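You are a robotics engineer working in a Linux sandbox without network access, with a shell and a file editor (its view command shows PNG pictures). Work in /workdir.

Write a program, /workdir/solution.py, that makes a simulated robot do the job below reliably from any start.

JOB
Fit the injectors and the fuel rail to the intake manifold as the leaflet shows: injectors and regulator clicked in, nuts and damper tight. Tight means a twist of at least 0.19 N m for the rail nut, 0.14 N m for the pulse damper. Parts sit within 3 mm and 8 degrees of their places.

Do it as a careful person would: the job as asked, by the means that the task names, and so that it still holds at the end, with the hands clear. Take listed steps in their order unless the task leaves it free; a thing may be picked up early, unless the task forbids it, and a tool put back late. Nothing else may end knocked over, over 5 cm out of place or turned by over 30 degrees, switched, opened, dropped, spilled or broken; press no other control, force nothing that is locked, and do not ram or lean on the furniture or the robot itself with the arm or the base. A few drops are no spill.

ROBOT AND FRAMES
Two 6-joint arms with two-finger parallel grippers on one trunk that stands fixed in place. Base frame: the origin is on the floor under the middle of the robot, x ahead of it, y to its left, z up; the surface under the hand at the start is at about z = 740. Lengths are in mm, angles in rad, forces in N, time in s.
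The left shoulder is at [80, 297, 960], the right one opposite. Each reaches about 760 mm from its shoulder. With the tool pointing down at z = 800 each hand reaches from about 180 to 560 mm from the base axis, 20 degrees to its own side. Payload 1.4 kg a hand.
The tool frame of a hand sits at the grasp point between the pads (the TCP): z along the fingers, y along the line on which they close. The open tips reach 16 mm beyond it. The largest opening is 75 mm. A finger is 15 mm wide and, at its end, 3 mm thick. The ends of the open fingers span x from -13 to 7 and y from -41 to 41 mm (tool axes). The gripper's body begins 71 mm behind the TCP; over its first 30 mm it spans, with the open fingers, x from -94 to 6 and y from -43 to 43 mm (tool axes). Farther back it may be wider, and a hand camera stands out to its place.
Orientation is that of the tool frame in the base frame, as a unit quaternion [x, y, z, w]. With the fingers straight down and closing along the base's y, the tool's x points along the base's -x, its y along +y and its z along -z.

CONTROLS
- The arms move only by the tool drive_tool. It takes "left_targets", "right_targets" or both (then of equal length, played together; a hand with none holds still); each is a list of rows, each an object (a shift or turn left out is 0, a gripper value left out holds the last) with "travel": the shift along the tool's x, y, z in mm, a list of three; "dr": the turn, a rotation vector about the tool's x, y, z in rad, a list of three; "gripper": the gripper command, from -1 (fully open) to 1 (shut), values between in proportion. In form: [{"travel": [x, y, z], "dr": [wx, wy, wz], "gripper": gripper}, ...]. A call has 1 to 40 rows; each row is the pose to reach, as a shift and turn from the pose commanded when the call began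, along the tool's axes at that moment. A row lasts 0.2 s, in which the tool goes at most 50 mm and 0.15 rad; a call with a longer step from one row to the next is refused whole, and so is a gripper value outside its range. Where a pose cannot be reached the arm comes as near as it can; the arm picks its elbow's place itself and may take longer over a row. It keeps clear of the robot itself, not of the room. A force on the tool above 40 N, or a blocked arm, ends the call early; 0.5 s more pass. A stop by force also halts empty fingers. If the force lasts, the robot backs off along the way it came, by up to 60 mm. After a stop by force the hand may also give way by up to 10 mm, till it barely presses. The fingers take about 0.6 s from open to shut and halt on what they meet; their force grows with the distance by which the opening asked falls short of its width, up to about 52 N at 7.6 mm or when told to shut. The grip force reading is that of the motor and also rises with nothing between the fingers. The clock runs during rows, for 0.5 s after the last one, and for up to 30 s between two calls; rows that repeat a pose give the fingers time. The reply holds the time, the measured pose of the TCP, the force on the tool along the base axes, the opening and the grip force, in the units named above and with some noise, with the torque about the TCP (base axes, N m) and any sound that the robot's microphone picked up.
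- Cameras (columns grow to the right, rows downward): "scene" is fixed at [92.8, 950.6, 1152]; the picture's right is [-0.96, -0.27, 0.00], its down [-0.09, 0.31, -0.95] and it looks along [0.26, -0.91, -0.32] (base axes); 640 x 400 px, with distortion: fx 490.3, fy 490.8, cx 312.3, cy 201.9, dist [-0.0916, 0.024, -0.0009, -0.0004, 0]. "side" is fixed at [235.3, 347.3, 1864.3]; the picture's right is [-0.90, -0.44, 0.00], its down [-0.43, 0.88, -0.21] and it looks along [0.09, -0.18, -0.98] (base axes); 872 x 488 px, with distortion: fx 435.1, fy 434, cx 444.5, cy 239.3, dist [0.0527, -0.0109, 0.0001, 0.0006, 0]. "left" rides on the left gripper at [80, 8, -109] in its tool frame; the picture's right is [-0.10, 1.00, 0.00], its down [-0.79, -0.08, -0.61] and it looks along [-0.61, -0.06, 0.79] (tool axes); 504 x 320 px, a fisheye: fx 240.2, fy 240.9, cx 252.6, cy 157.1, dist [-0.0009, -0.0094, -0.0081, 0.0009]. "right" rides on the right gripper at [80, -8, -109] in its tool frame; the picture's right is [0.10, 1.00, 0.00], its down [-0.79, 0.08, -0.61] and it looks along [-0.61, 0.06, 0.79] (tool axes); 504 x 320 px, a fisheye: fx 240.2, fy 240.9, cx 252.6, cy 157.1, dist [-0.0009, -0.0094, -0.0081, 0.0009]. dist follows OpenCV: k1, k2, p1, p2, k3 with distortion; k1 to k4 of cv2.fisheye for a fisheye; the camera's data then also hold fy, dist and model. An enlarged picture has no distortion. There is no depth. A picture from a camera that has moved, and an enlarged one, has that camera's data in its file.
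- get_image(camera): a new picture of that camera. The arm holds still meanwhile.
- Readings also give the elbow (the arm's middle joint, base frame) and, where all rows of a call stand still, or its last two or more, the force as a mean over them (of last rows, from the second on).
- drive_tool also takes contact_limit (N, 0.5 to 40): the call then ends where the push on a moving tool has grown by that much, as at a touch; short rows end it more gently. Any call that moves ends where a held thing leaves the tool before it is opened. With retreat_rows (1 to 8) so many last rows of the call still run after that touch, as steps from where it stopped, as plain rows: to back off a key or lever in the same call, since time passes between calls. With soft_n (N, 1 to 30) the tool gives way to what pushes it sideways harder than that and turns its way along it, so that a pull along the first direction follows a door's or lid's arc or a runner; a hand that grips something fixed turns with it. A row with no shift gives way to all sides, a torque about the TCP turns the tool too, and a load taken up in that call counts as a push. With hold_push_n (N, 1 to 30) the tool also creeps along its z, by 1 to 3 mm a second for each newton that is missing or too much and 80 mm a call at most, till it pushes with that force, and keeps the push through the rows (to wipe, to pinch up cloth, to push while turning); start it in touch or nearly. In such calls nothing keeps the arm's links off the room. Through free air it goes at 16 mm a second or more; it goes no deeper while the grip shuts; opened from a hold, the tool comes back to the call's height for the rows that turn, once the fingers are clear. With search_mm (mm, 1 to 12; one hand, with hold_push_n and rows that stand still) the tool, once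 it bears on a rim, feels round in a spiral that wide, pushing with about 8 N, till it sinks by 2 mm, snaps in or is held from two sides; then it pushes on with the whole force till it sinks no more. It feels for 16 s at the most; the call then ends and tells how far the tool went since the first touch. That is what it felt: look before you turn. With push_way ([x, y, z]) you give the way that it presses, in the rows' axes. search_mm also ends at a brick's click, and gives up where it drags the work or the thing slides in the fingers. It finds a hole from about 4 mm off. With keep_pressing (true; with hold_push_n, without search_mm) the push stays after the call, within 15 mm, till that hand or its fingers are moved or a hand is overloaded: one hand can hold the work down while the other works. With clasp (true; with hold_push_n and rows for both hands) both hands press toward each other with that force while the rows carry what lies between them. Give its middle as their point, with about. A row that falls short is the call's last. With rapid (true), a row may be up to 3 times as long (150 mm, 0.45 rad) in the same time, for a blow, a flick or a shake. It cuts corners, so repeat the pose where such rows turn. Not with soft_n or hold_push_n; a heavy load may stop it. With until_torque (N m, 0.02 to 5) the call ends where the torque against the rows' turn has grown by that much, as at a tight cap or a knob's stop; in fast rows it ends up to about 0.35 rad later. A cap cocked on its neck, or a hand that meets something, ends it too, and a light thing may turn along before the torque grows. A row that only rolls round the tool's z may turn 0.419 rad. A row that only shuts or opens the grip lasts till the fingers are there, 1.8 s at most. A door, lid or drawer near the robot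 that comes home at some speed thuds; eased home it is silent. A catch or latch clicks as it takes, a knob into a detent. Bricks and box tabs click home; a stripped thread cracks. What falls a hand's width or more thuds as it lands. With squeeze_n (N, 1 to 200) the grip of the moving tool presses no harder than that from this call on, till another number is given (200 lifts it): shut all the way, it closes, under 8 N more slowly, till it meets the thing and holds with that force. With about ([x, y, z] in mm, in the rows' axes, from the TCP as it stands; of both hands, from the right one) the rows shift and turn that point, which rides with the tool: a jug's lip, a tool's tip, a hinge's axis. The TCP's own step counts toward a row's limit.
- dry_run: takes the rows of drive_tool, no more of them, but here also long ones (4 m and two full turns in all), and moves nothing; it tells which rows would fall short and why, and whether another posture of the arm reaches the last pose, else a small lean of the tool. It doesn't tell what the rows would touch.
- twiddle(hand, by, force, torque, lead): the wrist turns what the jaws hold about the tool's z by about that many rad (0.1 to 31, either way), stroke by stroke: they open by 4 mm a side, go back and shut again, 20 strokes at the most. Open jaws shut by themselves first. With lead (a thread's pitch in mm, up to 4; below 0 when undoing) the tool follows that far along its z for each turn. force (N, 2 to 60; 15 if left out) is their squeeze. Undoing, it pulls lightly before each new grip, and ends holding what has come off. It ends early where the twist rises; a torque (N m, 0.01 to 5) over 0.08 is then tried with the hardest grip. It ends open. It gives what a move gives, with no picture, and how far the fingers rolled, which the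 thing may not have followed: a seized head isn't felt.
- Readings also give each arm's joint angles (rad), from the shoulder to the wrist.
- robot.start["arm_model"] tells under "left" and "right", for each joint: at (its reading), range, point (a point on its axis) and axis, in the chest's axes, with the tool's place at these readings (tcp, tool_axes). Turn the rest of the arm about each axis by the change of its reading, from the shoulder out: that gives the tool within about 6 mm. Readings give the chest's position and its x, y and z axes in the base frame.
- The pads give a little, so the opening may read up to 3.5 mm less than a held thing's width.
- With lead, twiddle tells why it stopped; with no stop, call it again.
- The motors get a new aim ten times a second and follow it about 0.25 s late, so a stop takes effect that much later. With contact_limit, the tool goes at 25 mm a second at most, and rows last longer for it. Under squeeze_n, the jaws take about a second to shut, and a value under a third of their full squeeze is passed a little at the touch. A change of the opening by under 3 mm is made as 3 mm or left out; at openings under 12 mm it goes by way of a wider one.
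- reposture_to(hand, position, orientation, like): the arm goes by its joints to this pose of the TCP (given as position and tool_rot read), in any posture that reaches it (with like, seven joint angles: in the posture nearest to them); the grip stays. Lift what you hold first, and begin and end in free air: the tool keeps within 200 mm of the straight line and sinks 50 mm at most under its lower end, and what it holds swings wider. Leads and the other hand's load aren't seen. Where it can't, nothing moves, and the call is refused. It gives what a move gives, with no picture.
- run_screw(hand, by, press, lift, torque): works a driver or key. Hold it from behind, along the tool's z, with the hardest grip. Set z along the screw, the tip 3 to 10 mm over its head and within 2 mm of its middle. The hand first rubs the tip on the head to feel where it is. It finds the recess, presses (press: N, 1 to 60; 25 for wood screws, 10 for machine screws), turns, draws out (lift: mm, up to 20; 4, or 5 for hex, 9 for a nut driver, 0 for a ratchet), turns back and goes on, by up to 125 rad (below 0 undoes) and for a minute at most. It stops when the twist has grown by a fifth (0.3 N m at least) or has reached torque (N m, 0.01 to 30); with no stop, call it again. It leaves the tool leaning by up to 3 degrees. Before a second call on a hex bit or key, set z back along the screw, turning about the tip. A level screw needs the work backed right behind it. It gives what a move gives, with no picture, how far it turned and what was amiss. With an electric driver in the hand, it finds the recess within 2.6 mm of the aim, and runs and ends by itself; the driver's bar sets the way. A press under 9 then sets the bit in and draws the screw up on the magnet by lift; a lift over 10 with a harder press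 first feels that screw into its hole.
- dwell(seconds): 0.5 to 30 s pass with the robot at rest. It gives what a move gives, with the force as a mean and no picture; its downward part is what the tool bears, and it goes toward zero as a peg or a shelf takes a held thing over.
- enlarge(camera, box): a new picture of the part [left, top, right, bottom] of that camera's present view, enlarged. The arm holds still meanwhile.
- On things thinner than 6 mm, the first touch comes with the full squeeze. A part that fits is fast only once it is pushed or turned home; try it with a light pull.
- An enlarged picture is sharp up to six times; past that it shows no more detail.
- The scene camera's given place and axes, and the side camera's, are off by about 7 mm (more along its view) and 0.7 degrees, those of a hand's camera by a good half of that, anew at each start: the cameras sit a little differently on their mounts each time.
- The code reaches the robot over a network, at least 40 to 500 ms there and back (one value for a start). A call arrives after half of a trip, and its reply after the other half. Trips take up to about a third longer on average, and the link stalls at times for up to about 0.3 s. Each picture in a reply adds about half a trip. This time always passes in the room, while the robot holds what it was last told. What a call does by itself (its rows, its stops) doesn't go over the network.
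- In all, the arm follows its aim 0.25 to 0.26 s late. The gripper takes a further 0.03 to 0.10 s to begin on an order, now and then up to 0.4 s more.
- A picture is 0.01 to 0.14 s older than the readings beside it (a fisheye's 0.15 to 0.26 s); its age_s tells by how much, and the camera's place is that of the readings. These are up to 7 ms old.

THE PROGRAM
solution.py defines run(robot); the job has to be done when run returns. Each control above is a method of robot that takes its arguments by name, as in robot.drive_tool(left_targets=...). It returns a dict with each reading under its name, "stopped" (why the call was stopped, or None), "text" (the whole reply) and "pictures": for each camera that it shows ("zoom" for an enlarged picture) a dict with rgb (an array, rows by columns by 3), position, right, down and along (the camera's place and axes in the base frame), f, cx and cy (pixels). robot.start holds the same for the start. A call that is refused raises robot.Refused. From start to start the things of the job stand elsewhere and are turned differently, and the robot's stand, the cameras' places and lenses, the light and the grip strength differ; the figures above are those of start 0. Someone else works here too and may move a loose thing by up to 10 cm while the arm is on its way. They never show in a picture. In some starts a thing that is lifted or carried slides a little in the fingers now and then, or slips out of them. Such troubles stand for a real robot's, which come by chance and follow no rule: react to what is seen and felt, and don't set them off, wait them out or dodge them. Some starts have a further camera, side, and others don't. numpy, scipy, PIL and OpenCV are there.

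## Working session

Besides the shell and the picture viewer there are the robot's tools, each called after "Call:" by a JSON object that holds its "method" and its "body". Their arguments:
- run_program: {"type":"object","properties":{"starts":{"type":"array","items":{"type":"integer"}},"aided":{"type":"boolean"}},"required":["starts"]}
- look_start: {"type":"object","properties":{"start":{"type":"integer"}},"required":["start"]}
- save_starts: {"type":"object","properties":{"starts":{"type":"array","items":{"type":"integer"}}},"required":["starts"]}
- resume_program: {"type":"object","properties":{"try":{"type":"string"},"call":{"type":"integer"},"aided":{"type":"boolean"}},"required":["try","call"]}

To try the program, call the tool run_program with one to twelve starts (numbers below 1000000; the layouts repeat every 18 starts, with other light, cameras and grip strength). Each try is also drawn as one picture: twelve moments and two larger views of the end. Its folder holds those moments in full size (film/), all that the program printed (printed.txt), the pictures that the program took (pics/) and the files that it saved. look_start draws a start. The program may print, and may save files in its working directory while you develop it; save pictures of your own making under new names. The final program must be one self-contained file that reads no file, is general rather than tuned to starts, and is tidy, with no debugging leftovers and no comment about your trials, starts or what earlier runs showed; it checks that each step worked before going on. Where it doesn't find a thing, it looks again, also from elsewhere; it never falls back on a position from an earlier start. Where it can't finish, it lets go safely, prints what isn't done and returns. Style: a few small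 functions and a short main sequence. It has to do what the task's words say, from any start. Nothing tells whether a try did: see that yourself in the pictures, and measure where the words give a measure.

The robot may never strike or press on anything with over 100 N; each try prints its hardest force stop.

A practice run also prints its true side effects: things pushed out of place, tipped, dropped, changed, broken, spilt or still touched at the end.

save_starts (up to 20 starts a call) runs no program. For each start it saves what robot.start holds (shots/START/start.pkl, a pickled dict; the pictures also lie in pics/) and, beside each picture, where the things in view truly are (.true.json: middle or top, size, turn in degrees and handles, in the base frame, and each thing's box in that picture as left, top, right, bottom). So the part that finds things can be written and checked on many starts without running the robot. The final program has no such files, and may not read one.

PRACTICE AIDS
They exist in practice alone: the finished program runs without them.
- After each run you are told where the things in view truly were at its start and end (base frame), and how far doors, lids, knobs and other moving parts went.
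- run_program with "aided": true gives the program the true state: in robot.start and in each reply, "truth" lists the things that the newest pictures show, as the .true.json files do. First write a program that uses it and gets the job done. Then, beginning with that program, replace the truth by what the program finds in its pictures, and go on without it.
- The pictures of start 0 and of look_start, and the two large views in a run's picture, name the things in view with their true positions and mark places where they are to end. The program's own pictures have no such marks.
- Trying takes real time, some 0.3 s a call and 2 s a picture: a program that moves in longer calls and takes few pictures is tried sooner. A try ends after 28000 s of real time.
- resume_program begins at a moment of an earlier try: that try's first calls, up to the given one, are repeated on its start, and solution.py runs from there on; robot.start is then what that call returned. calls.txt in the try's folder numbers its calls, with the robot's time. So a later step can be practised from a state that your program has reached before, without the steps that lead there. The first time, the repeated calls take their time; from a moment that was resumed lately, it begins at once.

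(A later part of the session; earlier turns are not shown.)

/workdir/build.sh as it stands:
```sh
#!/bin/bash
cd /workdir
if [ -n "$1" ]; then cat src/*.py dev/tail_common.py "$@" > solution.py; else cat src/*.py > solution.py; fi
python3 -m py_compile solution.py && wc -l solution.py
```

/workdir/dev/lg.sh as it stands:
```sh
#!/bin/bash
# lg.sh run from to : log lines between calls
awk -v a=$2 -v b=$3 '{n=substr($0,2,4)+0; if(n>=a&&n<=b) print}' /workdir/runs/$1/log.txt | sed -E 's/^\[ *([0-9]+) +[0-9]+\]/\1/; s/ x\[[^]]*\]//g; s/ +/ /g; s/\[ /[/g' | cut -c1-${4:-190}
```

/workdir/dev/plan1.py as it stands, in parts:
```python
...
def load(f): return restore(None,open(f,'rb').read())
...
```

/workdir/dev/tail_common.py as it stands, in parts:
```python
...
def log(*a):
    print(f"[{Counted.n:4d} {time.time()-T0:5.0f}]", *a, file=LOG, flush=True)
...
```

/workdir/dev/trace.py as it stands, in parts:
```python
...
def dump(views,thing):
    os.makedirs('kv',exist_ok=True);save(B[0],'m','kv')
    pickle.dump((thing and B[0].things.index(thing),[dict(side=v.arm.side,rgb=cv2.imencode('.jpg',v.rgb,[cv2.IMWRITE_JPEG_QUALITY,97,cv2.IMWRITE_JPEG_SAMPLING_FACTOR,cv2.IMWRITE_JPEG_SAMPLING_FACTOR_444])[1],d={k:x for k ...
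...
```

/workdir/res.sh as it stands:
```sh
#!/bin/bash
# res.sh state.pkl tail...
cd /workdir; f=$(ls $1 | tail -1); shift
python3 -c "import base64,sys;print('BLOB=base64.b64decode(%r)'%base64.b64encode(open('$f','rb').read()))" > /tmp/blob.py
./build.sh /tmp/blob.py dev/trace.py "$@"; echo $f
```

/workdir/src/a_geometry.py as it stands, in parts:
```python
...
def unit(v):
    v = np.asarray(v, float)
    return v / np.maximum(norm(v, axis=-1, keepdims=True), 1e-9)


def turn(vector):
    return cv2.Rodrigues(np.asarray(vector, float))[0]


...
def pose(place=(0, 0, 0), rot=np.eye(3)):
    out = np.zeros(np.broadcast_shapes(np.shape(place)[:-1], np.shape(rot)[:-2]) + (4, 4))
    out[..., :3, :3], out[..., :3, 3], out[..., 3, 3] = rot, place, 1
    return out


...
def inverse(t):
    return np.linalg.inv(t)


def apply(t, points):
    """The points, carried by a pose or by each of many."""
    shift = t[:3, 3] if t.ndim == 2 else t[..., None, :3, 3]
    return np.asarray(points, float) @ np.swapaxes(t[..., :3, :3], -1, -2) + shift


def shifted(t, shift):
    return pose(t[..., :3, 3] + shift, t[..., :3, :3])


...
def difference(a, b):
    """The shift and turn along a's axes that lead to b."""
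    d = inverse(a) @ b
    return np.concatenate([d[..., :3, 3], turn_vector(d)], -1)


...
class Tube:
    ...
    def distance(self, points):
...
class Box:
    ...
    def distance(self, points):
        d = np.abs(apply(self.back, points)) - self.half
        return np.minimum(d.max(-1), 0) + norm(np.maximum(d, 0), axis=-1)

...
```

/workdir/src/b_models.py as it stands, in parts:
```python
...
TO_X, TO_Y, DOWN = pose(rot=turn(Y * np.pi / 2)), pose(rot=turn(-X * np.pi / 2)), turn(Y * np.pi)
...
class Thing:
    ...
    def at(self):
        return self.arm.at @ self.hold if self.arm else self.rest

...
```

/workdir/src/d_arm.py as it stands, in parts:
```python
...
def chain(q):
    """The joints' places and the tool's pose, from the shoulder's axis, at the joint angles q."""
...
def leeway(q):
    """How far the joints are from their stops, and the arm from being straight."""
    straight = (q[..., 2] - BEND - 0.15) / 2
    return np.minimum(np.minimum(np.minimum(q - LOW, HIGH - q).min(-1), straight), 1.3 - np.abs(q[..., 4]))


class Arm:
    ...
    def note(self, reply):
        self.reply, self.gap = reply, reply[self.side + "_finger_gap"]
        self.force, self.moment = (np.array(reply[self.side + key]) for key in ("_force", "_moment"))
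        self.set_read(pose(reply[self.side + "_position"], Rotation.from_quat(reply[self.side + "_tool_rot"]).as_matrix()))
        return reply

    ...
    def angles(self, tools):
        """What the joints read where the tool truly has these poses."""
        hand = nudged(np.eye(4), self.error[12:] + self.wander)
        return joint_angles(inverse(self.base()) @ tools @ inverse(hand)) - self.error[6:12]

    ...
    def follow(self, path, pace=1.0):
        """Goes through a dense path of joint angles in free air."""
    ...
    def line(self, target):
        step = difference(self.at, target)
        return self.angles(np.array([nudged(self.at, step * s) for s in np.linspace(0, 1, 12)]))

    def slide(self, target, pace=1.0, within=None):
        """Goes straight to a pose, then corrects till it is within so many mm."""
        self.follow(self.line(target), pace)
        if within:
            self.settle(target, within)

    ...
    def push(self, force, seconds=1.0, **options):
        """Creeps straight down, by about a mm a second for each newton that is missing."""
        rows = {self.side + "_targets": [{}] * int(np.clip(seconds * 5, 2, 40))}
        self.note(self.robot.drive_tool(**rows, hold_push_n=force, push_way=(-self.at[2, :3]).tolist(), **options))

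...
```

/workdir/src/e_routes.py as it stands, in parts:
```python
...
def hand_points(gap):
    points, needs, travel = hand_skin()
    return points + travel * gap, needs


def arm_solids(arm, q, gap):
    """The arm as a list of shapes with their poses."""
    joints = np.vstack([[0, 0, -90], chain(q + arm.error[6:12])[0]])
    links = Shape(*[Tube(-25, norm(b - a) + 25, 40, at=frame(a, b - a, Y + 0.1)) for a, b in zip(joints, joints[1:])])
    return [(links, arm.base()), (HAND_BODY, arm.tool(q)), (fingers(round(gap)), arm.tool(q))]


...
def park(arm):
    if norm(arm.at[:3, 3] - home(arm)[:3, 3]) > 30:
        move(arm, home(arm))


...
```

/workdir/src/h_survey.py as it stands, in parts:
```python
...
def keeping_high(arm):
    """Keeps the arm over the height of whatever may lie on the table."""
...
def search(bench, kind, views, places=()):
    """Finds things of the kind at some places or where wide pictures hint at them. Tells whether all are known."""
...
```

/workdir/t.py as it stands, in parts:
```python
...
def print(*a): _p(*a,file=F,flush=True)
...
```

```bash
cd /workdir && cat runs/039_start9/log.txt | cut -c1-900
```

```text
[ 166     1] R q [ 0.02  0.3   1.27  1.53  0.09 -0.59] [ 0.03  0.3   0.    1.26  1.52  1.66 -0.59] [ 379.6 -331.7 1033. ] L [0.4  0.01 1.7  1.44 0.   0.  ]
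[ 166     1] goal [ 423.44   56.11 1021.91] [ 0.95  1.01  0.24  1.78  0.3  -1.88] -0.24635229288767646
[ 167     1] right hand would fall short: row 2, 3, 4, 5, 6, 7, 8, 9, 10, 11, 12, 13 (row 2: joint 4 at its end (1 is at the shoulder); short by 28.0 mm and 0.175 rad; no clear posture reaches the last pose from here; it does with the tool turned by [0.244, -0.087, 0.087] rad about the base axes)
[ 168     1] [ 0.1   0.36  1.19  1.54  0.11 -0.69] [ 0.   -0.    0.02 -0.01  0.   -0.  ] [ 0.1   0.36  0.    1.2   1.53  1.68 -0.69] []
[ 169     1] [ 0.17  0.41  1.11  1.56  0.12 -0.79] [-0.07 -0.06  0.1  -0.03 -0.01  0.1 ] [ 0.1   0.35  0.    1.2   1.53  1.68 -0.69] []
[ 170     1] [ 0.24  0.46  1.03  1.58  0.14 -0.89] [-0.08 -0.08  0.13 -0.05 -0.01  0.1 ] [ 0.16  0.38  0.    1.16  1.53  1.7  -0.79] []
[ 171     2] [ 0.31  0.52  0.95  1.6   0.16 -0.99] [-0.11 -0.12  0.19 -0.07 -0.02  0.15] [ 0.2   0.4   0.    1.14  1.53  1.7  -0.83] []
[ 172     2] [ 0.38  0.57  0.87  1.62  0.17 -1.09] [-0.14 -0.14  0.23 -0.09 -0.03  0.19] [ 0.24  0.43  0.    1.1   1.53  1.71 -0.89] []
[ 173     3] [ 0.45  0.63  0.79  1.64  0.19 -1.19] [-0.17 -0.18  0.29 -0.12 -0.04  0.23] [ 0.28  0.45  0.    1.07  1.53  1.72 -0.95] []
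[ 174     3] [ 0.52  0.68  0.71  1.66  0.2  -1.29] [-0.2  -0.21  0.34 -0.14 -0.04  0.27] [ 0.33  0.47  0.    1.05  1.52  1.74 -1.02] []
[ 175     3] [ 0.59  0.74  0.64  1.68  0.22 -1.38] [-0.22 -0.23  0.37 -0.15 -0.05  0.31] [ 0.37  0.51  0.    1.01  1.53  1.74 -1.08] []
[ 176     4] [ 0.67  0.79  0.56  1.7   0.24 -1.48] [-0.26 -0.26  0.42 -0.17 -0.06  0.35] [ 0.41  0.53  0.    0.98  1.53  1.75 -1.14] []
[ 177     4] [ 0.74  0.84  0.48  1.72  0.25 -1.58] [-0.28 -0.3   0.48 -0.2  -0.06  0.38] [ 0.46  0.55  0.    0.96  1.52  1.76 -1.2 ] []
[ 178     4] [ 0.81  0.9   0.4   1.74  0.27 -1.68] [-0.31 -0.32  0.52 -0.21 -0.07  0.42] [ 0.5   0.57  0.    0.92  1.53  1.77 -1.26] []
[ 179     5] [ 0.88  0.95  0.32  1.76  0.28 -1.78] [-0.33 -0.36  0.58 -0.24 -0.07  0.45] [ 0.55  0.59  0.    0.9   1.52  1.79 -1.33] []
[ 180     5] [ 0.95  1.01  0.24  1.78  0.3  -1.88] [-0.36 -0.39  0.63 -0.25 -0.08  0.49] [ 0.59  0.62  0.    0.87  1.52  1.79 -1.39] []
[ 180     5] dict_keys(['stopped', 'text', 'time_s', 'left_position', 'left_tool_rot', 'left_force', 'left_moment', 'left_finger_gap', 'left_grip_force', 'left_joint angles', 'left_elbow', 'right_position', 'right_tool_rot', 'right_force', 'right_moment', 'right_finger_gap', 'right_grip_force', 'right_joint angles', 'right_elbow', 'right hand out of reach, approached as far as the arm can', "right joints allow a turn about the tool's z of", 'chest position', 'chest axes', 'truth', 'pictures', 'arm_model']) {'at': [0.72396, 0.22201, 0.0, 1.39783, 1.51879, 1.56626, 0.72239], 'range': [[-2.58309, 3.01942], [-1.53589, 2.05949], [0.0, 0.0], [0.03491, 3.05433], [-1.53589, 1.53589], [0.03491, 3.10669], [-2.05949, 2.05949]], 'point': [[60.0, -300.0, -40.9], [75.0, -286.7, 0.0], [75.0, -286.7, 0.0], [118.5, -248.2, 257.5], [304.0, -84.2, 305.5],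 [333.8, -57.9, 231.6], [304.2, -83.9, 196.2]], 'axi
```

```bash
cd /workdir && dev/lg.sh 036_start11 500 740 200 | head -80; ls runs/036_start11/st
```

```text
505 measure 0.62 1.5s r[0. 1.6 -1.3] l[0.8 2.4 -2.9] hold[12.3 -2.9 0.1 -2. -11.2 -3.6] [11.1 -46.4 63.2] z[-0.18 0.05 0.98]
516 measure 0.62 0.9s r[-0.1 0.2 0.1] l[-0.2 -0.1 -0.5] hold[0.2 0.4 -0.3 0.5 -0.3 -0.8] [11.2 -45.8 63.4] z[-0.19 0.04 0.98]
527 measure 0.62 1.2s r[-0. 0. 0.1] l[-0. -0.2 -0. ] hold[-0.1 0. -0. 0. 0.1 -0.9] [11.2 -45.6 63.7] z[-0.19 0.04 0.98]
538 measure 0.61 8.1s r[-0.1 -0. -0. ] l[0. -0.1 -0.1] hold[0. 0. -0.1 0. -0.1 0.2] [11.2 -45.4 63.8] z[-0.19 0.04 0.98]
549 measure 0.62 223.6s r[-0.3 0.4 0.1] l[-0.1 -0.3 -0. ] hold[-0. -0.1 -0.3 -0.1 -0.1 -3.8] [11. -44.9 64.2] z[-0.19 0.04 0.98]
560 measure 0.60 0.9s r[0. 0. -0.] l[-0.1 -0.2 0.2] hold[-0.1 -0.1 0.1 -0.1 0.1 -0.9] [11. -44.8 64.2] z[-0.19 0.04 0.98]
571 measure 0.60 1.1s r[0. -0. 0.] l[0. -0.1 -0.1] hold[0. -0. -0.1 -0. -0. -0.1] [11. -44.8 64.2] z[-0.19 0.04 0.98]
582 measure 0.60 1.1s r[-0. -0. -0.] l[-0. -0.1 -0. ] hold[-0. 0. 0. 0. 0. 0.] [11. -44.8 64.2] z[-0.19 0.04 0.98]
588 push4 r F [-1.7 2.3 7.2] gap 9.9 load [15. -45.7 46.1] z[-0.21 0.05 0.98]
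589 press6 False r F [-3.5 -1.2 4.2] gap 9.9 load [15.2 -45.6 46.2] z[-0.22 0.06 0.97]
590 push3 r F [-2.6 -0.3 5. ] gap 9.9 load [15.3 -45.6 46. ] z[-0.22 0.06 0.97]
603 measure 0.51 3.9s r[-0.5 1. 0.9] l[0.9 0.7 0.8] hold[0.3 0.6 -0.1 0.5 -0.3 -0.1] [-0.1 -42.8 67. ] z[0.01 -0.01 1. ]
614 measure 0.53 2.6s r[0.1 -0.2 -0.2] l[-0. -0.4 -0.1] hold[-0. 0.5 0.4 0.6 0. -0.3] [0.1 -42.4 67.4] z[0.01 -0.03 1. ]
625 measure 0.52 4.4s r[0.1 -0.1 -0. ] l[0.1 -0.3 -0. ] hold[0.1 -0. -0.1 -0. -0. -0.2] [0.3 -42.4 67.4] z[0.01 -0.03 1. ]
636 measure 0.52 6.0s r[0.1 -0.1 -0.1] l[-0.2 0.1 0.1] hold[-0.1 -0.3 0.2 -0.6 0.3 1.1] [0.3 -42.8 67.5] z[0.02 -0.02 1. ]
637 push4 r F [0.9 1.5 -0.2] gap 9.9 load [-1.4 -42.7 66.6] z[0.02 -0.02 1. ]
638 press6 False r F [0.3 0.4 0.9] gap 9.9 load [-1.5 -42.3 66.5] z[0.02 -0.02 1. ]
639 push3 r F [1.2 0.1 -0.1] gap 9.9 load [-1.5 -42.3 66.5] z[0.02 -0.02 1. ]
640 push5 {'search_mm': 3} r F [-0.9 -2.1 0.7] gap 9.9 load [-1.6 -42. 65.8] z[0.02 -0.02 1. ]
652 measure 0.55 1.1s r[1.2 -0.9 0.1] l[0.7 0.8 1.5] hold[-0.4 0.2 -0. 0.2 0.4 0.7] [0.5 -45.9 64.1] z[0.02 0. 1. ]
663 measure 0.53 1.0s r[-0.1 0.1 -0. ] l[-0.2 -0. 0.1] hold[-0.1 0.2 0.1 0.1 0.1 0.5] [0.3 -45.5 64.3] z[0.02 -0. 1. ]
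674 measure 0.54 1.1s r[-0.2 0.2 0.2] l[-0.1 -0.1 0. ] hold[0. -0. -0.2 0. -0.1 0.4] [0.2 -45.3 64.4] z[0.02 -0. 1. ]
685 measure 0.54 1.1s r[-0.1 0.2 -0. ] l[-0.1 -0.1 -0. ] hold[0. -0.1 0. -0.1 -0. -0.5] [0.2 -45.3 64.6] z[0.01 -0. 1. ]
686 push4 r F [0.3 1.2 0. ] gap 9.9 load [-0.7 -44.5 63.9] z[0.01 -0. 1. ]
687 press6 False r F [1.1 1.4 0.3] gap 9.9 load [-3.8 -44.9 62. ] z[0.02 0. 1. ]
688 push3 r F [-1.7 -2.4 -0.1] gap 9.9 load [-3.1 -45.3 61.8] z[0.02 0. 1. ]
689 press6 False r F [1.6 3.1 0.7] gap 9.9 load [-3.3 -45.3 60.7] z[0.02 0. 1. ]
690 push3 r F [1.8 2.6 0.6] gap 9.9 load [-3.4 -45.3 60.6] z[0.02 0. 1. ]
691 push5 {'search_mm': 3} r F [-3.4 -1.5 7.3] gap 9.9 load [0.7 -43.5 51.2] z[-0. 0.01 1. ]
703 measure 0.53 2.7s r[0.3 -0.6 -0.2] l[0.1 0.7 0.6] hold[-0.8 -0. 0.1 -0.1 0.8 0.6] [-2.2 -43.4 66.7] z[0.02 -0.01 1. ]
714 measure 0.55 1.3s r[-0.5 0.9 -0.1] l[-0.8 -0.1 0.5] hold[0.3 -0.5 0.1 -0.3 -0.2 0.2] [1.5 -43.6 58.9] z[-0. 0. 1.]
722 measure 0.55 0.9s r[-0.8 0.7 -0.2] l[-0.1 -0. 0.1] hold[-0.2 0.1 -0.1 0. 0. 0.3] [0.3 -44.4 58.2] z[-0. 0. 1.]
723 push4 r F [0.9 2.5 5.7] gap 9.9 load [7.6 -43.3 46.1] z[-0.03 0. 1. ]
724 press6 False r F [-3.6 -5.4 4.4] gap 9.9 load [7.2 -43.1 45.7] z[-0.03 0.01 1. ]
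725 push3 r F [-2.5 -5.1 4.7] gap 9.9 load [7.3 -43.2 45.8] z[-0.03 0.01 1. ]
726 push5 {'search_mm': 3} r F [-3.1 -3. 6.5] gap 9.9 load [9.2 -43.1 45. ] z[-0.06 0.02 1. ]
729 TROUBLE the injector does not go into its seat <enter <fit_part <carry_out
734 recovered None
0131_survey.pkl
0169_lined.pkl
0182_seal.pkl
0250_lined.pkl
0263_seal.pkl
0301_lined.pkl
0314_seal.pkl
0354_lined.pkl
0367_seal.pkl
0437_lined.pkl
0451_injector.pkl
0587_lined.pkl
0636_lined.pkl
0685_lined.pkl
0722_lined.pkl
0729_trouble.pkl
0778_trouble.pkl
0868_lined.pkl
0936_lined.pkl
0950_injector.pkl
0952_end.pkl
```

```bash
cd /workdir && cat > dev/h2.py <<'EOF'
def body(b):
    L,R=b.arms;rb=L.robot
    def txt(r): return {k:v for k,v in r.items() if not k.startswith(('left_','right_','chest','time','text','truth','pictures')) and v is not None}
    def room(a):
        h,nd=hand_points(round(a.gap))
        return [round(s.distance(apply(inverse(at)@a.at,h)).min()) for s,at in arm_solids(a.other,a.other.q,a.other.gap)]
    def dry(a,t):
        steps = difference(a.read, a.shoulder @ chain(a.line(t)[1::3])[1])
        r=rb.dry_run(**{a.side+'_targets':[dict(travel=step[:3].tolist(), dr=step[3:].tolist()) for step in steps]});log('dry',r['text'])
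    log(R.q,L.q,room(R),room(L),txt(R.reply))
    for d in (-Z*4,Z*4,X*5,-X*5,Y*5,-Y*5): dry(R,shifted(R.at,d))
    away=unit((L.at[:3,3]-R.at[:3,3])*[1,1,0])
    for i in range(4):
        L.slide(shifted(L.at,away*10));log(room(R),room(L),txt(L.reply));dry(R,shifted(R.at,-Z*4));dry(L,shifted(L.at,-away*10))
    log(L.reply['text'])
EOF
./res.sh 'runs/036_start11/st/0636*' dev/h2.py
```

```text
2185 solution.py
runs/036_start11/st/0636_lined.pkl
```

Call:
{"method": "resume_program", "body": {"try": "runs/036_start11", "call": 636, "aided": true}}

```text
start 11: the program ran to its end; ended at 1234 s after 18 calls; force stops 0; side effects: fr injector0 is still touched; picture: runs/040_start11/film.png
truly, at the start (base frame, mm): injector seal middle [407.0, 454.0, 772.0], turned -80.0 degrees; injector seal middle [436.0, 426.0, 772.0], turned -80.0 degrees; injector seal middle [417.0, 391.0, 772.0], turned -80.0 degrees; injector seal middle [446.0, 363.0, 772.0], turned -80.0 degrees; rail spacer middle [435.0, -149.0, 783.0], turned -100.0 degrees; rail spacer middle [426.0, -199.0, 783.0], turned -100.0 degrees; fuel rail middle [315.0, 68.0, 777.0], turned -81.0 degrees; fuel injector middle [279.0, 322.0, 749.0], turned 11.0 degrees; fuel injector middle [295.0, 507.0, 749.0], turned 14.0 degrees; fuel injector middle [415.0, 551.0, 749.0], turned 88.0 degrees; fuel injector middle [659.0, 480.0, 749.0], turned 111.0 degrees; rail nut middle [494.0, -159.0, 771.0], turned -100.0 degrees; rail nut middle [485.0, -209.0, 771.0], turned -100.0 degrees; pressure regulator middle [642.0, -197.0, 758.0], turned 19.0 degrees; pulse damper middle [449.0, -246.0, 781.0], turned -100.0 degrees; yellow nut driver middle [563.0, -259.0, 808.0], turned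 -100.0 degrees
truly, at the end (base frame, mm): injector seal middle [425.0, -32.0, 789.0], turned -165.0 degrees; injector seal middle [425.0, 232.0, 789.0], turned -113.0 degrees; injector seal middle [426.0, 144.0, 789.0], turned -147.0 degrees; injector seal middle [421.0, 56.0, 794.0], turned 65.0 degrees; rail spacer middle [435.0, -149.0, 783.0], turned -100.0 degrees; rail spacer middle [426.0, -199.0, 783.0], turned -100.0 degrees; fuel rail middle [315.0, 68.0, 777.0], turned -81.0 degrees; fuel injector middle [417.0, 56.0, 847.0], turned -89.0 degrees; fuel injector middle [416.0, -32.0, 816.0], turned -90.0 degrees; fuel injector middle [415.0, 551.0, 749.0], turned 88.0 degrees; fuel injector middle [659.0, 480.0, 749.0], turned 111.0 degrees; rail nut middle [494.0, -159.0, 771.0], turned -100.0 degrees; rail nut middle [485.0, -209.0, 771.0], turned -100.0 degrees; pressure regulator middle [642.0, -197.0, 758.0], turned 19.0 degrees; pulse damper middle [449.0, -246.0, 781.0], turned -100.0 degrees; rail rest middle [292.0, 70.0, 754.0], turned -76.0 degrees
```

```bash
cd /workdir; cat runs/040_start11/log.txt | cut -c1-400
```

```text
[ 636   399] [ 0.95  0.81  1.11  1.11  0.29 -1.88] [-0.09  0.14  2.1   0.54  0.76  1.05] [130, 97, 48] [40, 51, 49] {'3.64 times; it has an f, cx and cy of its own': '', 'arm_model': {'left': {'at': [-0.13282, 0.15115, 0.0, 1.48336, 1.50482, 1.56783, -0.13718], 'range': [[-2.58309, 3.01942], [-1.53589, 2.05949], [0.0, 0.0], [0.03491, 3.05433], [-1.53589, 1.53589], [0.03491, 3.10669], [-2.05949, 2.
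[ 637   399] dry right hand would fall short: row 4 (row 4: the arm would meet the other arm; short by 4.0 mm and 0.0 rad; no clear posture reaches the last pose from here; it does with the tool turned by [0.227, -0.087, 0.087] rad about the base axes)
[ 638   399] dry every row is in reach
[ 639   399] dry every row is in reach
[ 640   399] dry every row is in reach
[ 641   399] dry right hand would fall short: row 3, 4 (row 3: the arm would meet the other arm; short by 3.0 mm and 0.0 rad; no clear posture reaches the last pose from here; it does with the tool turned by [0.227, -0.087, 0.087] rad about the base axes)
[ 642   399] dry every row is in reach
[ 643   399] [139, 106, 52] [49, 60, 57] {"left joints allow a turn about the tool's z of": [0.873, -3.316]}
[ 644   400] dry every row is in reach
[ 645   400] dry every row is in reach
[ 646   400] [148, 115, 56] [57, 69, 64] {"left joints allow a turn about the tool's z of": [0.873, -3.316]}
[ 647   400] dry every row is in reach
[ 648   400] dry every row is in reach
[ 649   400] [158, 125, 62] [68, 79, 66] {"left joints allow a turn about the tool's z of": [0.873, -3.491]}
[ 650   401] dry every row is in reach
[ 651   401] dry every row is in reach
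[ 652   401] [167, 134, 70] [77, 89, 74] {"left joints allow a turn about the tool's z of": [0.698, -3.491]}
[ 653   401] dry every row is in reach
[ 654   401] dry every row is in reach
[ 654   401] time_s: 1233.4
left_position: [387.7, 223.4, 901.8]
left_tool_rot: [0.55, 0.733, -0.247, 0.315]
left_force: [-1.5, -0.7, -1.2]
left_moment: [0.05, -0.01, 0.03]
left_finger_gap: 29.6
left_grip_force: 0.0
left_joint angles: [-0.04, 0.141, 0.0, 2.086, 0.681, 0.773, -1.23]
left_elbow: [116.9, 302.2, 1221.0]
right_position: [424.0, 54.5, 896.0]
right_tool_rot: [0.974, -0.163, 0.156, 0.016]
right_force: [-0.4, -0.1, 0.4]
right_moment: [-0.01, -0.01, 0.0]
right_finger_gap: 9.9
right_grip_force: 52.4
right_joint angles: [0.946, 0.812, 0.0, 1.11, 1.107, 1.864, -1.88]
right_elbow: [183.1, -127.9, 1141.9]
left joints allow a turn about the tool's z of: [0.698, -3.491]
chest position: [-0.2, -0.0, 959.9]
chest axes: [[1.0, 0.0, 0.0], [0.0, 1.0, 0.0], [0.0, 0.0, 1.0]]
```

```bash
cd /workdir && dev/lg.sh 036_start9 690 1130 170 | grep -v "look\|hold [lr]" | cut -c1-170 | head -100
```

```text
699 gripped l F [-2.1 1.2 0.9] gap 15.6 [81.3 192.3 16.6]
706 grip right injector h72 t0.30 [-28.9 56.9 242.2] z[0.13 -0.87 0.48]
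717 gripped r F [-2.4 -0.9 0. ] gap 10.1 [-19.5 -6.2 276.1]
732 measure 0.57 1.3s r[-0.8 -1.3 -0.5] l[0.7 0. 0.1] hold[0.4 -2.7 0.2 -2.2 -0.4 -2.6] [0.5 39.5 64.9] z[-0.01 0.04 1. ]
743 measure 0.57 1.1s r[-1.3 1.6 -0.5] l[-0.1 -0.1 -0.1] hold[0.2 -0. 0.1 0.1 -0. -0.5] [-1.2 44.6 58.9] z[0.01 -0. 1. ]
751 measure 0.58 1.2s r[-0.1 0.1 0.1] l[-0.1 0.2 0. ] hold[0. -0. -0.1 -0.2 -0. -0.3] [0.7 43.4 59. ] z[-0. 0. 1.]
753 push4 r F [1.5 1.6 5.9] gap 9.9 load [-0.9 44. 36.3] z[0. 0. 1.]
754 press6 False r F [-0.2 1.1 5.4] gap 9.9 load [-1.2 44.3 36.4] z[0. 0. 1.]
755 push3 r F [0.6 -0.5 4.6] gap 9.9 load [-1. 44.1 36.3] z[0. 0. 1.]
756 !! drive_tool None {} ['heard: snap']
756 press23 True r F [0.7 3. 4.7] gap 10.1 load [-0.7 44.2 35.6] z[-0. -0. 1.]
767 measure 0.61 1.4s r[0.2 0.3 -0.1] l[0.8 -0.4 0.2] [-0.2 43.4 36.2] z[0. 0.01 1. ]
767 seated True 1 true [466.0, -6.0, 816.0] -90.0 0
767 FITTED injector 1391s
768 grip right injector h56 t1.35 [45.3 -13.1 9.7] z[-0.01 0.72 0.69]
780 !! drive_tool None {} ['heard: pop']
780 FORCE r F [-33.8 -15.6 13.5] gap 30.8 [21. 24.2 47.2]
780 TROUBLE the right arm was stopped on its way <follow <follow_ <slide <grip <pick_up <fetch <fit_part <carry_out
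783 !! drive_tool stopped in row 1 (right hand): the force on the tool passed its limit at 87 N (the readings are from after the stop); the commanded pose is now the meas
784 recovered None
784 grip right injector h72 t1.50 [43.2 -6. 3.9] z[-0.01 0.66 0.76]
792 recovered [510.77 -33.13 772.85]
792 LOOK_FOR injector [510.77 -33.13 772.85]
805 inspect injector [516. -32. 756.] 0.31 [-2.9 66.9 34.9] z[0.55 -0.79 -0.26]
813 inspect injector [493. -38. 788.] 0.33 [52.5 -26.2 46.7] z[-0.51 0.86 -0.07]
827 inspect injector [503. -35. 781.] 0.41 [54.2 -7.8 0.2] z[-0.42 0.33 0.84]
841 inspect injector [524. -45. 756.] 0.31 [2.5 34.3 62.4] z[0.57 -0.54 -0.62]
883 inspect injector [504. -38. 779.] 0.36 [48. -28.8 61.7] z[-0.39 0.87 -0.3 ]
892 inspect injector [520. -28. 756.] 0.29 [12.3 -3.9 17.9] z[0.67 0.74 0. ]
933 inspect injector [488. -40. 788.] 0.30 [46.7 -20.6 40.7] z[-0.32 0.9 -0.28]
941 inspect injector [519. -29. 756.] 0.28 [41.1 -21.4 35.9] z[-0.18 0.98 -0.03]
983 inspect injector [547. -30. 765.] 0.24 [31.4 78.9 26.9] z[0.35 -0.94 -0.06]
991 inspect injector [509. -39. 780.] 0.63 [46.2 -4.8 9.5] z[-0.39 0.33 0.86]
991 grip right injector h72 t0.30 [46.2 -4.8 9.5] z[-0.39 0.33 0.86]
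1005 gripped r F [-1. -0.4 0. ] gap 9.7 [20.5 18.9 70.7]
1011 grip left injector h27 t1.50 [-61.1 32.6 230.3] z[-0.77 -0.57 0.29]
1025 gripped l F [0.9 -0.9 0.1] gap 15.8 [-82.4 13.8 236.9]
1033 grip right injector h72 t0.60 [-43.3 136.9 270. ] z[-0.56 -0.53 0.64]
1047 gripped r F [-1. -0.7 -0.6] gap 10.1 [-81.5 98.5 315.4]
1060 measure 0.58 0.7s r[-0.5 -1.4 -0.3] l[-0.3 -1.4 -1. ] hold[0.8 0.5 -0.7 -0.3 0. 0.4] [1.1 128.8 65. ] z[-0.01 0.01 1. ]
1071 measure 0.57 0.6s r[-0.8 0.7 0.3] l[0. 0.2 -0.4] hold[-0.4 0. 0. 0.1 0.3 -0.7] [0.2 134.2 61.8] z[0. -0.01 1. ]
1082 measure 0.57 0.7s r[-0.5 0.4 -0.7] l[-0. 0.1 -0.2] hold[-0.1 -0.2 -0.1 -0.3 0.2 0.5] [0.6 132.2 57.1] z[0. 0. 1.]
1083 push4 r F [-3.7 -3.6 5.3] gap 10.1 load [5.9 136.8 52.8] z[-0.02 -0.01 1. ]
1084 press6 False r F [0.5 -0.8 6.7] gap 10.1 load [5.6 138.3 52.8] z[-0.02 -0.01 1. ]
1085 push3 r F [-0.4 -0.9 4.6] gap 10.1 load [6. 138.3 52.9] z[-0.02 -0.01 1. ]
1097 measure 0.58 1.9s r[0.5 -0.8 0.3] l[0.2 0.1 -0.8] hold[0.3 0.2 0. 0.2 -0.4 -0.8] [1.3 130.5 65. ] z[-0.01 -0. 1. ]
1108 measure 0.56 1.4s r[-0.2 0.4 -0.3] l[-0.1 -0. -0.1] hold[-0.4 -0.2 -0. -0.2 0.4 0.4] [0.4 132.2 56.9] z[0.01 0. 1. ]
1109 push4 r F [-1.7 -1.7 6.3] gap 10.1 load [3.1 135.3 53. ] z[-0.01 -0.01 1. ]
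1110 press6 False r F [-3.6 -3.3 4.7] gap 10.1 load [3.4 136.2 52.9] z[-0.01 -0.01 1. ]
1111 push3 r F [-1.3 -0.8 4.3] gap 10.1 load [3.7 136.8 53.4] z[-0.01 -0.01 1. ]
1112 push5 {'search_mm': 3} r F [3.1 3. 6.6] gap 10.1 load [7.8 138.1 53.4] z[-0.03 -0.05 1. ]
1124 measure 0.58 1.0s r[1.1 -1.1 0.5] l[0.2 -0.1 -0.8] hold[-1.5 -1.5 0. -1.2 1.1 -0.8] [1.5 128.5 66.6] z[0.01 0.02 1. ]
```

```bash
cd /workdir && for s in 0 1 6 7 9 11; do echo "== $s"; dev/lg.sh 036_start$s 0 9999 250 | python3 -c "
import sys,re
last=None;g=None;prev=''
for l in sys.stdin:
    m=re.search(r'grip (\w)\w+ (\w+) h(\S+) t(\S+)',l)
    if m: g=m[1]+' '+m[2][:4]+' '+m[4]
    m=re.search(r'measure.*hold\[.*?\] \[(.*?)\]',l)
    if m: last=[float(x) for x in m[1].split()]
    m=re.search(r'push4 .*load \[(.*?)\]',l)
    if m and last:
        p=[float(x) for x in m[1].split()]
        print(g,'d=%.1f %.1f %.1f'%tuple(a-b for a,b in zip(p,last)),end=' | ');last=None
"; echo; done
```

```text
== 0
l seal 0.15 d=0.8 -1.2 -8.3 | l seal 0.00 d=-0.4 -1.7 -9.0 | l seal 0.00 d=-0.6 -1.0 -7.5 | l seal 0.60 d=0.3 -1.4 -12.1 | r inje 0.00 d=0.6 1.4 -22.8 | r inje 0.30 d=-1.3 -0.7 -20.7 | l inje 0.30 d=0.5 -0.4 -22.7 | r inje 0.30 d=-0.5 -0.6 -20.9 | r spac 0.15 d=-0.6 1.0 -54.9 | r spac 0.45 d=0.1 -0.9 -56.3 | r nut 0.15 d=1.1 0.7 -6.3 | r nut 0.60 d=0.7 0.8 -8.2 | l regu 0.60 d=0.5 -0.7 -13.2 | r damp 0.75 d=-0.1 1.9 -9.2 | 
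== 1
l seal 0.15 d=0.6 0.0 -10.4 | r seal 0.60 d=-1.1 -0.2 -5.7 | l seal 0.75 d=-1.3 1.2 -6.0 | l seal 0.75 d=-0.8 0.4 -4.6 | r inje 0.30 d=0.5 0.3 -20.2 | l inje 0.60 d=-0.4 1.2 -25.4 | l inje 0.60 d=0.4 0.6 -21.5 | l inje 0.90 d=2.1 -1.5 -5.6 | r spac 0.45 d=-0.7 0.1 -53.4 | r spac 0.60 d=-0.6 0.4 -52.2 | r nut 0.30 d=-1.6 -0.6 -4.6 | r nut 0.60 d=-2.6 0.1 -6.7 | r regu 0.30 d=-0.8 -0.3 -10.2 | r damp 0.75 d=-1.7 -0.6 -8.8 | 
== 6
l seal 0.00 d=0.3 -0.5 -10.0 | l seal 0.00 d=2.5 2.6 -13.6 | l seal 0.60 d=-0.4 1.3 -11.9 | l seal 0.75 d=-0.1 0.8 -10.0 | r inje 0.30 d=0.2 -0.5 -21.0 | r inje 0.30 d=-0.9 -1.0 -22.7 | r inje 0.30 d=-1.6 -0.6 -21.2 | r inje 0.00 d=0.2 -1.0 -21.6 | r inje 0.60 d=-0.3 0.2 -22.6 | r inje 0.60 d=0.8 -1.3 -22.1 | r inje 0.60 d=2.1 0.5 -20.9 | r inje 0.60 d=2.2 0.5 -20.8 | r spac 0.45 d=-0.4 -1.8 -54.0 | r spac 0.60 d=0.4 -1.2 -53.2 | r nut 0.30 d=-1.7 0.0 -8.1 | r nut 0.60 d=0.0 -0.5 -7.6 | l regu 0.90 d=0.2 0.1 -13.9 | r damp 0.75 d=-1.7 -0.3 -9.5 | 
== 7
l seal 0.00 d=0.0 -2.0 -8.0 | l seal 0.15 d=0.7 -0.9 -10.3 | l seal 0.00 d=-1.1 -1.4 -10.6 | l seal 0.60 d=0.6 0.0 -9.3 | r inje 0.30 d=0.9 -0.5 -20.8 | l inje 0.30 d=-0.8 0.5 -22.2 | l inje 0.30 d=0.5 0.6 -21.8 | l inje 0.30 d=0.7 0.8 -23.0 | r spac 0.45 d=-0.6 -0.5 -53.1 | l spac 0.75 d=0.6 1.5 -54.9 | r nut 0.45 d=-0.3 -0.3 -7.2 | l nut 0.75 d=0.8 0.7 -7.0 | l regu 0.90 d=2.0 -1.8 -14.8 | l damp 0.90 d=4.6 -1.1 -3.1 | l damp 0.90 d=6.1 0.6 -4.8 | 
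== 9
l seal 0.00 d=-0.4 -0.9 -9.6 | l seal 0.00 d=2.1 1.8 -9.5 | l seal 0.60 d=0.1 1.0 -8.9 | l seal 0.75 d=1.0 0.8 -5.4 | r inje 0.30 d=0.0 -0.9 -20.0 | r inje 0.00 d=-2.4 -1.1 -21.2 | r inje 0.30 d=-1.6 0.6 -22.7 | r inje 0.60 d=5.3 4.6 -4.3 | r inje 0.60 d=2.7 3.1 -3.9 | r inje 0.60 d=3.8 6.0 -6.8 | r inje 0.60 d=-0.7 0.4 -21.6 | r spac 0.45 d=-0.3 -0.3 -53.6 | r spac 0.60 d=-0.8 0.4 -54.0 | r nut 0.30 d=-1.4 0.5 -5.5 | r nut 0.60 d=-1.6 -0.1 -8.3 | l regu 0.90 d=1.9 0.9 -11.2 | r damp 0.75 d=-1.9 0.2 -6.4 | 
== 11
l seal 0.15 d=1.1 1.6 -10.1 | l seal 0.00 d=0.6 -1.2 -10.5 | l seal 0.00 d=3.2 1.2 -10.5 | l seal 0.00 d=0.8 -0.4 -9.4 | r inje 0.30 d=0.4 0.2 -21.4 | r inje 0.30 d=4.0 -0.9 -18.1 | r inje 0.30 d=-1.7 0.1 -0.9 | r inje 0.30 d=-0.9 0.8 -0.7 | r inje 0.30 d=7.3 1.1 -12.1 | r inje 0.30 d=-0.5 -2.0 -6.2 | r inje 0.30 d=0.7 -0.4 -21.8 | 
```

```bash
cd /workdir && python3 -c "
import pickle,numpy as np
np.set_printoptions(suppress=True,precision=0,linewidth=170)
rec=pickle.load(open('runs/037_start9/rec.pkl','rb'))
prev=None
for name,d,cmd,q,q7,F,M in rec:
    q6=q7[[0,1,3,4,5,6]]
    if name=='near' and prev is not None: print(name,'%5.0f'%(d*1e3),(q6-prev)*1e3,(q-pq)*1e3,F)
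    prev=q6;pq=q
"

```

```text
near     4 [-475. -686. 1053.    9.  269. -524.] [-476. -665. 1007.   34.  269. -524.] [3. 1. 1.]
near     4 [2. 0. 8. 0. 0. 0.] [ 2. -3. 13. -2.  1. -1.] [2. 1. 1.]
near     4 [ 5. 12. -8. 16.  8.  4.] [  6.  13. -11.  17.  10.   3.] [-3. -2. -1.]
near     4 [ 4. -2. 10. -6.  0.  1.] [ 3.  0. 11. -4.  1.  3.] [0. 1. 1.]
near     4 [ 3.  2. 11.  0.  9.  7.] [ 2. -0. 12. -3.  7.  7.] [ 1.  1. -0.]
near     4 [ 4.  7. -2.  9.  3.  2.] [ 4.  7. -1.  9.  3.  2.] [-3. -1. -1.]
near     4 [2. 3. 5. 0. 0. 2.] [ 3.  5.  2.  2. -1.  2.] [-2. -1. -1.]
near     4 [ 5.  6.  0. 11.  6.  3.] [5. 6. 2. 7. 5. 4.] [-0. -1.  1.]
near     0 [0. 1. 0. 0. 0. 0.] [0. 0. 0. 0. 0. 0.] [-1. -1. -1.]
near    -2 [-2.  0. -2.  0.  0.  0.] [-1.  3. -5.  3.  2. -0.] [-2. -0. -1.]
near    -2 [ 2. -5.  6. -7.  1.  2.] [ 2. -6.  6. -9.  4.  0.] [ 0. -1. -2.]
near    -2 [-2.  0. -6.  0. -1. -2.] [-3. -2. -4. -1. -3. -1.] [2. 2. 0.]
near    -2 [-2. -2. -1. -4. -2.  0.] [-2. -3. -1. -3. -2. -1.] [2. 0. 1.]
near    -2 [-3. -1. -4.  0. -2. -1.] [-3. -1. -4.  0. -3. -1.] [ 0.  0. -1.]
near    -2 [-2.  0.  0. -3.  0.  0.] [-1. -2.  1. -4. -0. -0.] [ 1. -0. -1.]
near    -2 [-2. -2. -5.  1.  0. -2.] [-3. -2. -5.  1. -1. -1.] [1. 1. 1.]
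near    -2 [-1. -2. -4. -1.  0.  0.] [-1. -0. -3. -1.  2.  0.] [-0. -0. -1.]
near    -2 [-4. -9.  2. -6. -9. -5.] [-4. -9.  3. -7. -9. -7.] [ 4.  2. -0.]
near    -2 [ 0.  2. -7.  2.  0. -2.] [-1.  2. -7.  1. -0.  0.] [-2. -1. -1.]
near    -2 [-3. -2.  0. -7. -1.  0.] [-2. -2. -2. -3.  1.  1.] [-1. -0. -0.]
near    -2 [ 0.  0. -7.  4.  0.  0.] [-1.  0. -6.  2. -2. -1.] [3. 1. 2.]
near    -2 [-4. -3.  7. -9.  0. -2.] [ -3.  -5.   8. -10.   1.  -2.] [2. 1. 0.]
near    -2 [ -3.  -2.  -9.   2. -11.  -9.] [ -4.   0. -11.   4. -12. -10.] [-4. -1. -1.]
near    -2 [-2. -2.  0. -4.  0. -1.] [-3. -3. -0. -4. -2.  0.] [ 2.  1. -0.]
near    -2 [ 0.  0. -3.  0.  0.  0.] [-0.  2. -4.  0.  2. -0.] [-3. -2. -2.]
near     0 [ 0.  0.  0.  0.  0. -2.] [-0. -2.  2. -2. -0. -2.] [-1.  0. -2.]
near     0 [ 0.  0. -2.  0.  0.  0.] [-0.  0. -1.  0. -0. -0.] [-1. -0. -0.]
near     2 [ 0. -1.  9. -1.  0.  0.] [ 0. -2.  7. -1. -1.  1.] [2. 0. 1.]
near     2 [ 2. -2.  5.  0.  0.  2.] [ 3. -1.  5.  0.  3.  0.] [-1. -1. -2.]
near     2 [ 0.  5. -3.  5.  0. -2.] [ 0.  5. -3.  4.  0. -1.] [3. 2. 1.]
near     2 [ 1. -2. 10. -5.  0.  2.] [ 2. -2. 11. -5.  0.  1.] [3. 1. 0.]
near     2 [ 4.  6. -5.  8.  2.  0.] [ 3.  6. -7.  8.  1.  2.] [2. 0. 0.]
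near     2 [ 3.  1.  5.  0.  9. 12.] [ 4.  2.  6.  2. 10. 11.] [-2. -1.  0.]
near     2 [2. 0. 0. 4. 1. 0.] [ 0.  2. -1.  3.  0.  1.] [-1. -1.  0.]
near     2 [2. 2. 4. 1. 0. 2.] [2. 1. 3. 2. 1. 1.] [-2. -1. -0.]
near     2 [ 2.  4. -2.  4.  2.  0.] [ 2.  3. -1.  2.  1.  3.] [2. 2. 1.]
near     2 [1. 1. 2. 3. 0. 1.] [ 2.  2.  3.  3.  0. -1.] [-2. -0. -2.]
near     2 [ 0.  0.  8. -3.  0.  0.] [ 1.  0.  7. -3.  1.  1.] [ 3. -0.  0.]
near     2 [6. 2. 2. 3. 9. 4.] [ 5. -0.  4.  1.  9.  3.] [2. 0. 1.]
near     2 [ 1.  4.  0.  4. -2.  0.] [ 0.  2.  1.  4. -2. -1.] [-2. -1. -1.]
near     2 [ 2. -2.  9. -2.  0.  2.] [ 4.  0.  6. -1.  0.  2.] [1. 0. 0.]
near     2 [ 0.  7. -9. 11.  0.  7.] [-0.  7. -9. 12.  1.  6.] [-1. -1. -1.]
near     2 [ 5.  0.  5. -2.  9.  0.] [ 4. -1.  6. -3.  6. -1.] [ 0. -1.  1.]
near   -10 [-12.  -7.  -8.  -9.  -9. -11.] [-11.  -5. -10.  -8.  -8.  -9.] [ 0.  0. -1.]
near   -10 [ -9.  -9. -13. -10.  -9.  -5.] [-10.  -9. -10. -11.  -9.  -6.] [ 0.  0. -1.]
near   -10 [-10. -14.  -7. -12. -12. -16.] [ -9. -13.  -9. -11. -10. -11.] [5. 3. 2.]
near    10 [10.  9.  9. 10. 11.  7.] [10.  8.  8. 10.  9.  4.] [-2. -1. -1.]
near    10 [ 9.  9. 12.  7.  8. 12.] [ 9.  9. 13.  7.  9. 11.] [3. 1. 1.]
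near    10 [11. 10.  9.  7.  7.  7.] [10. 11.  8.  8.  7.  9.] [2. 1. 1.]
near   -30 [-30. -26. -30. -23. -21. -22.] [-29. -28. -28. -24. -23. -24.] [4. 3. 1.]
near    30 [31. 26. 28. 28. 27. 28.] [31. 28. 26. 28. 27. 26.] [-1. -1.  2.]
```

```bash
cd /workdir && cat > dev/h3.py <<'EOF'
def body(b):
    L,R=b.arms;rb=L.robot;rec=[]
    for a in b.arms:
        with keeping_high(a): park(a)
    def raw(a,shifts,**o):
        rows=[dict(travel=(a.read[:3,:3].T@s).tolist()) for s in shifts]
        a.note(rb.drive_tool(**{a.side+'_targets':rows},**o))
    for name,a,place,tilt in (('t.6',R,[470,120,905],.6),('t.0',R,[430,-100,905],0.),('t.9',L,[600,-80,905],.9)):
        d=np.array(place)-a.shoulder[:3,3];t=pose(place,turn(Z*(np.arctan2(d[1],d[0])+.1))@DOWN@turn(-Y*tilt))
        log(name,a.angles(t),leeway(a.angles(t)))
        a.follow(np.linspace(a.q,a.angles(shifted(t,Z*30)),30))
        tip=apply(inverse(t),np.array(place)-Z*60);rad=unit(d*[1,1,0]);B3=np.array([rad,np.cross(Z,rad),Z])
        def off(): return B3@(apply(a.at,tip)-apply(t,tip))
        def ready():
            a.slide(shifted(t,Z*10),.5);a.slide(t,.5,.5)
        for rep in range(6):
            ready();o=off();a.push(4,.6);o1=off();a.push(4,.6);o2=off();rec.append((name,'creep',o,o1,o2))
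            ready();o=off();raw(a,[-Z*k for k in (1,2,3,3)]);o1=off();raw(a,[-Z*k for k in (1,2,3,3)]);o2=off();rec.append((name,'rows',o,o1,o2))
            ready();o=off();raw(a,[-Z*k*.2 for k in range(1,16)]);o1=off();raw(a,[-Z*k*.2 for k in range(1,16)]);o2=off();rec.append((name,'slow',o,o1,o2))
            ready();o=off();raw(a,[-Z*3]);o1=off();raw(a,[-Z*3]);o2=off();rec.append((name,'fast',o,o1,o2))
        ready();o=off()
        for rep in range(6):
            raw(a,[Z*k for k in (5,10,10,8,6,4,2,0,0)]);rec.append((name,'repeat',o,off(),off()))
        for rep in range(6):
            raw(a,[Z*0,Z*0]);rec.append((name,'null',o,off(),off()))
        with keeping_high(a): park(a)
    pickle.dump(rec,open('rec.pkl','wb'))
EOF
./build.sh dev/trace.py dev/h3.py
```

```text
2196 solution.py
```

Call:
{"method": "run_program", "body": {"starts": [9], "aided": true}}

```text
start 9: the program ran to its end; ended at 706 s after 584 calls; force stops 0; side effects: none; picture: runs/041_start9/film.png
truly, at the start (base frame, mm): injector seal middle [503.0, 348.0, 772.0], turned -101.0 degrees; injector seal middle [520.0, 312.0, 772.0], turned -101.0 degrees; injector seal middle [491.0, 285.0, 772.0], turned -101.0 degrees; injector seal middle [508.0, 249.0, 772.0], turned -101.0 degrees; rail spacer middle [402.0, -336.0, 783.0], turned -109.0 degrees; rail spacer middle [385.0, -384.0, 783.0], turned -109.0 degrees; fuel rail middle [356.0, -8.0, 763.0], turned 81.0 degrees; fuel injector middle [383.0, 202.0, 749.0], turned -158.0 degrees; fuel injector middle [511.0, -37.0, 777.0], turned -89.0 degrees; fuel injector middle [576.0, 137.0, 755.0], turned 48.0 degrees; fuel injector middle [393.0, 345.0, 749.0], turned -158.0 degrees; rail nut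 middle [458.0, -356.0, 771.0], turned -109.0 degrees; rail nut middle [442.0, -403.0, 771.0], turned -109.0 degrees; pressure regulator middle [639.0, -349.0, 758.0], turned -7.0 degrees; pulse damper middle [400.0, -434.0, 781.0], turned -109.0 degrees; rail rest middle [334.0, 31.0, 754.0], turned -97.0 degrees
truly, at the end (base frame, mm): injector seal middle [503.0, 348.0, 772.0], turned -101.0 degrees; injector seal middle [520.0, 312.0, 772.0], turned -101.0 degrees; injector seal middle [491.0, 285.0, 772.0], turned -101.0 degrees; injector seal middle [508.0, 249.0, 772.0], turned -101.0 degrees; rail spacer middle [402.0, -336.0, 783.0], turned -109.0 degrees; rail spacer middle [385.0, -384.0, 783.0], turned -109.0 degrees; fuel rail middle [356.0, -8.0, 763.0], turned 81.0 degrees; fuel injector middle [383.0, 202.0, 749.0], turned -158.0 degrees; fuel injector middle [511.0, -37.0, 777.0], turned -89.0 degrees; fuel injector middle [576.0, 137.0, 755.0], turned 48.0 degrees; fuel injector middle [393.0, 345.0, 749.0], turned -158.0 degrees; rail nut middle [458.0, -356.0, 771.0], turned -109.0 degrees; rail nut middle [442.0, -403.0, 771.0], turned -109.0 degrees; pressure regulator middle [639.0, -349.0, 758.0], turned -7.0 degrees; pulse damper middle [400.0, -434.0, 781.0], turned -109.0 degrees; yellow nut driver middle [511.0, -466.0, 808.0], turned -109.0 degrees
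```

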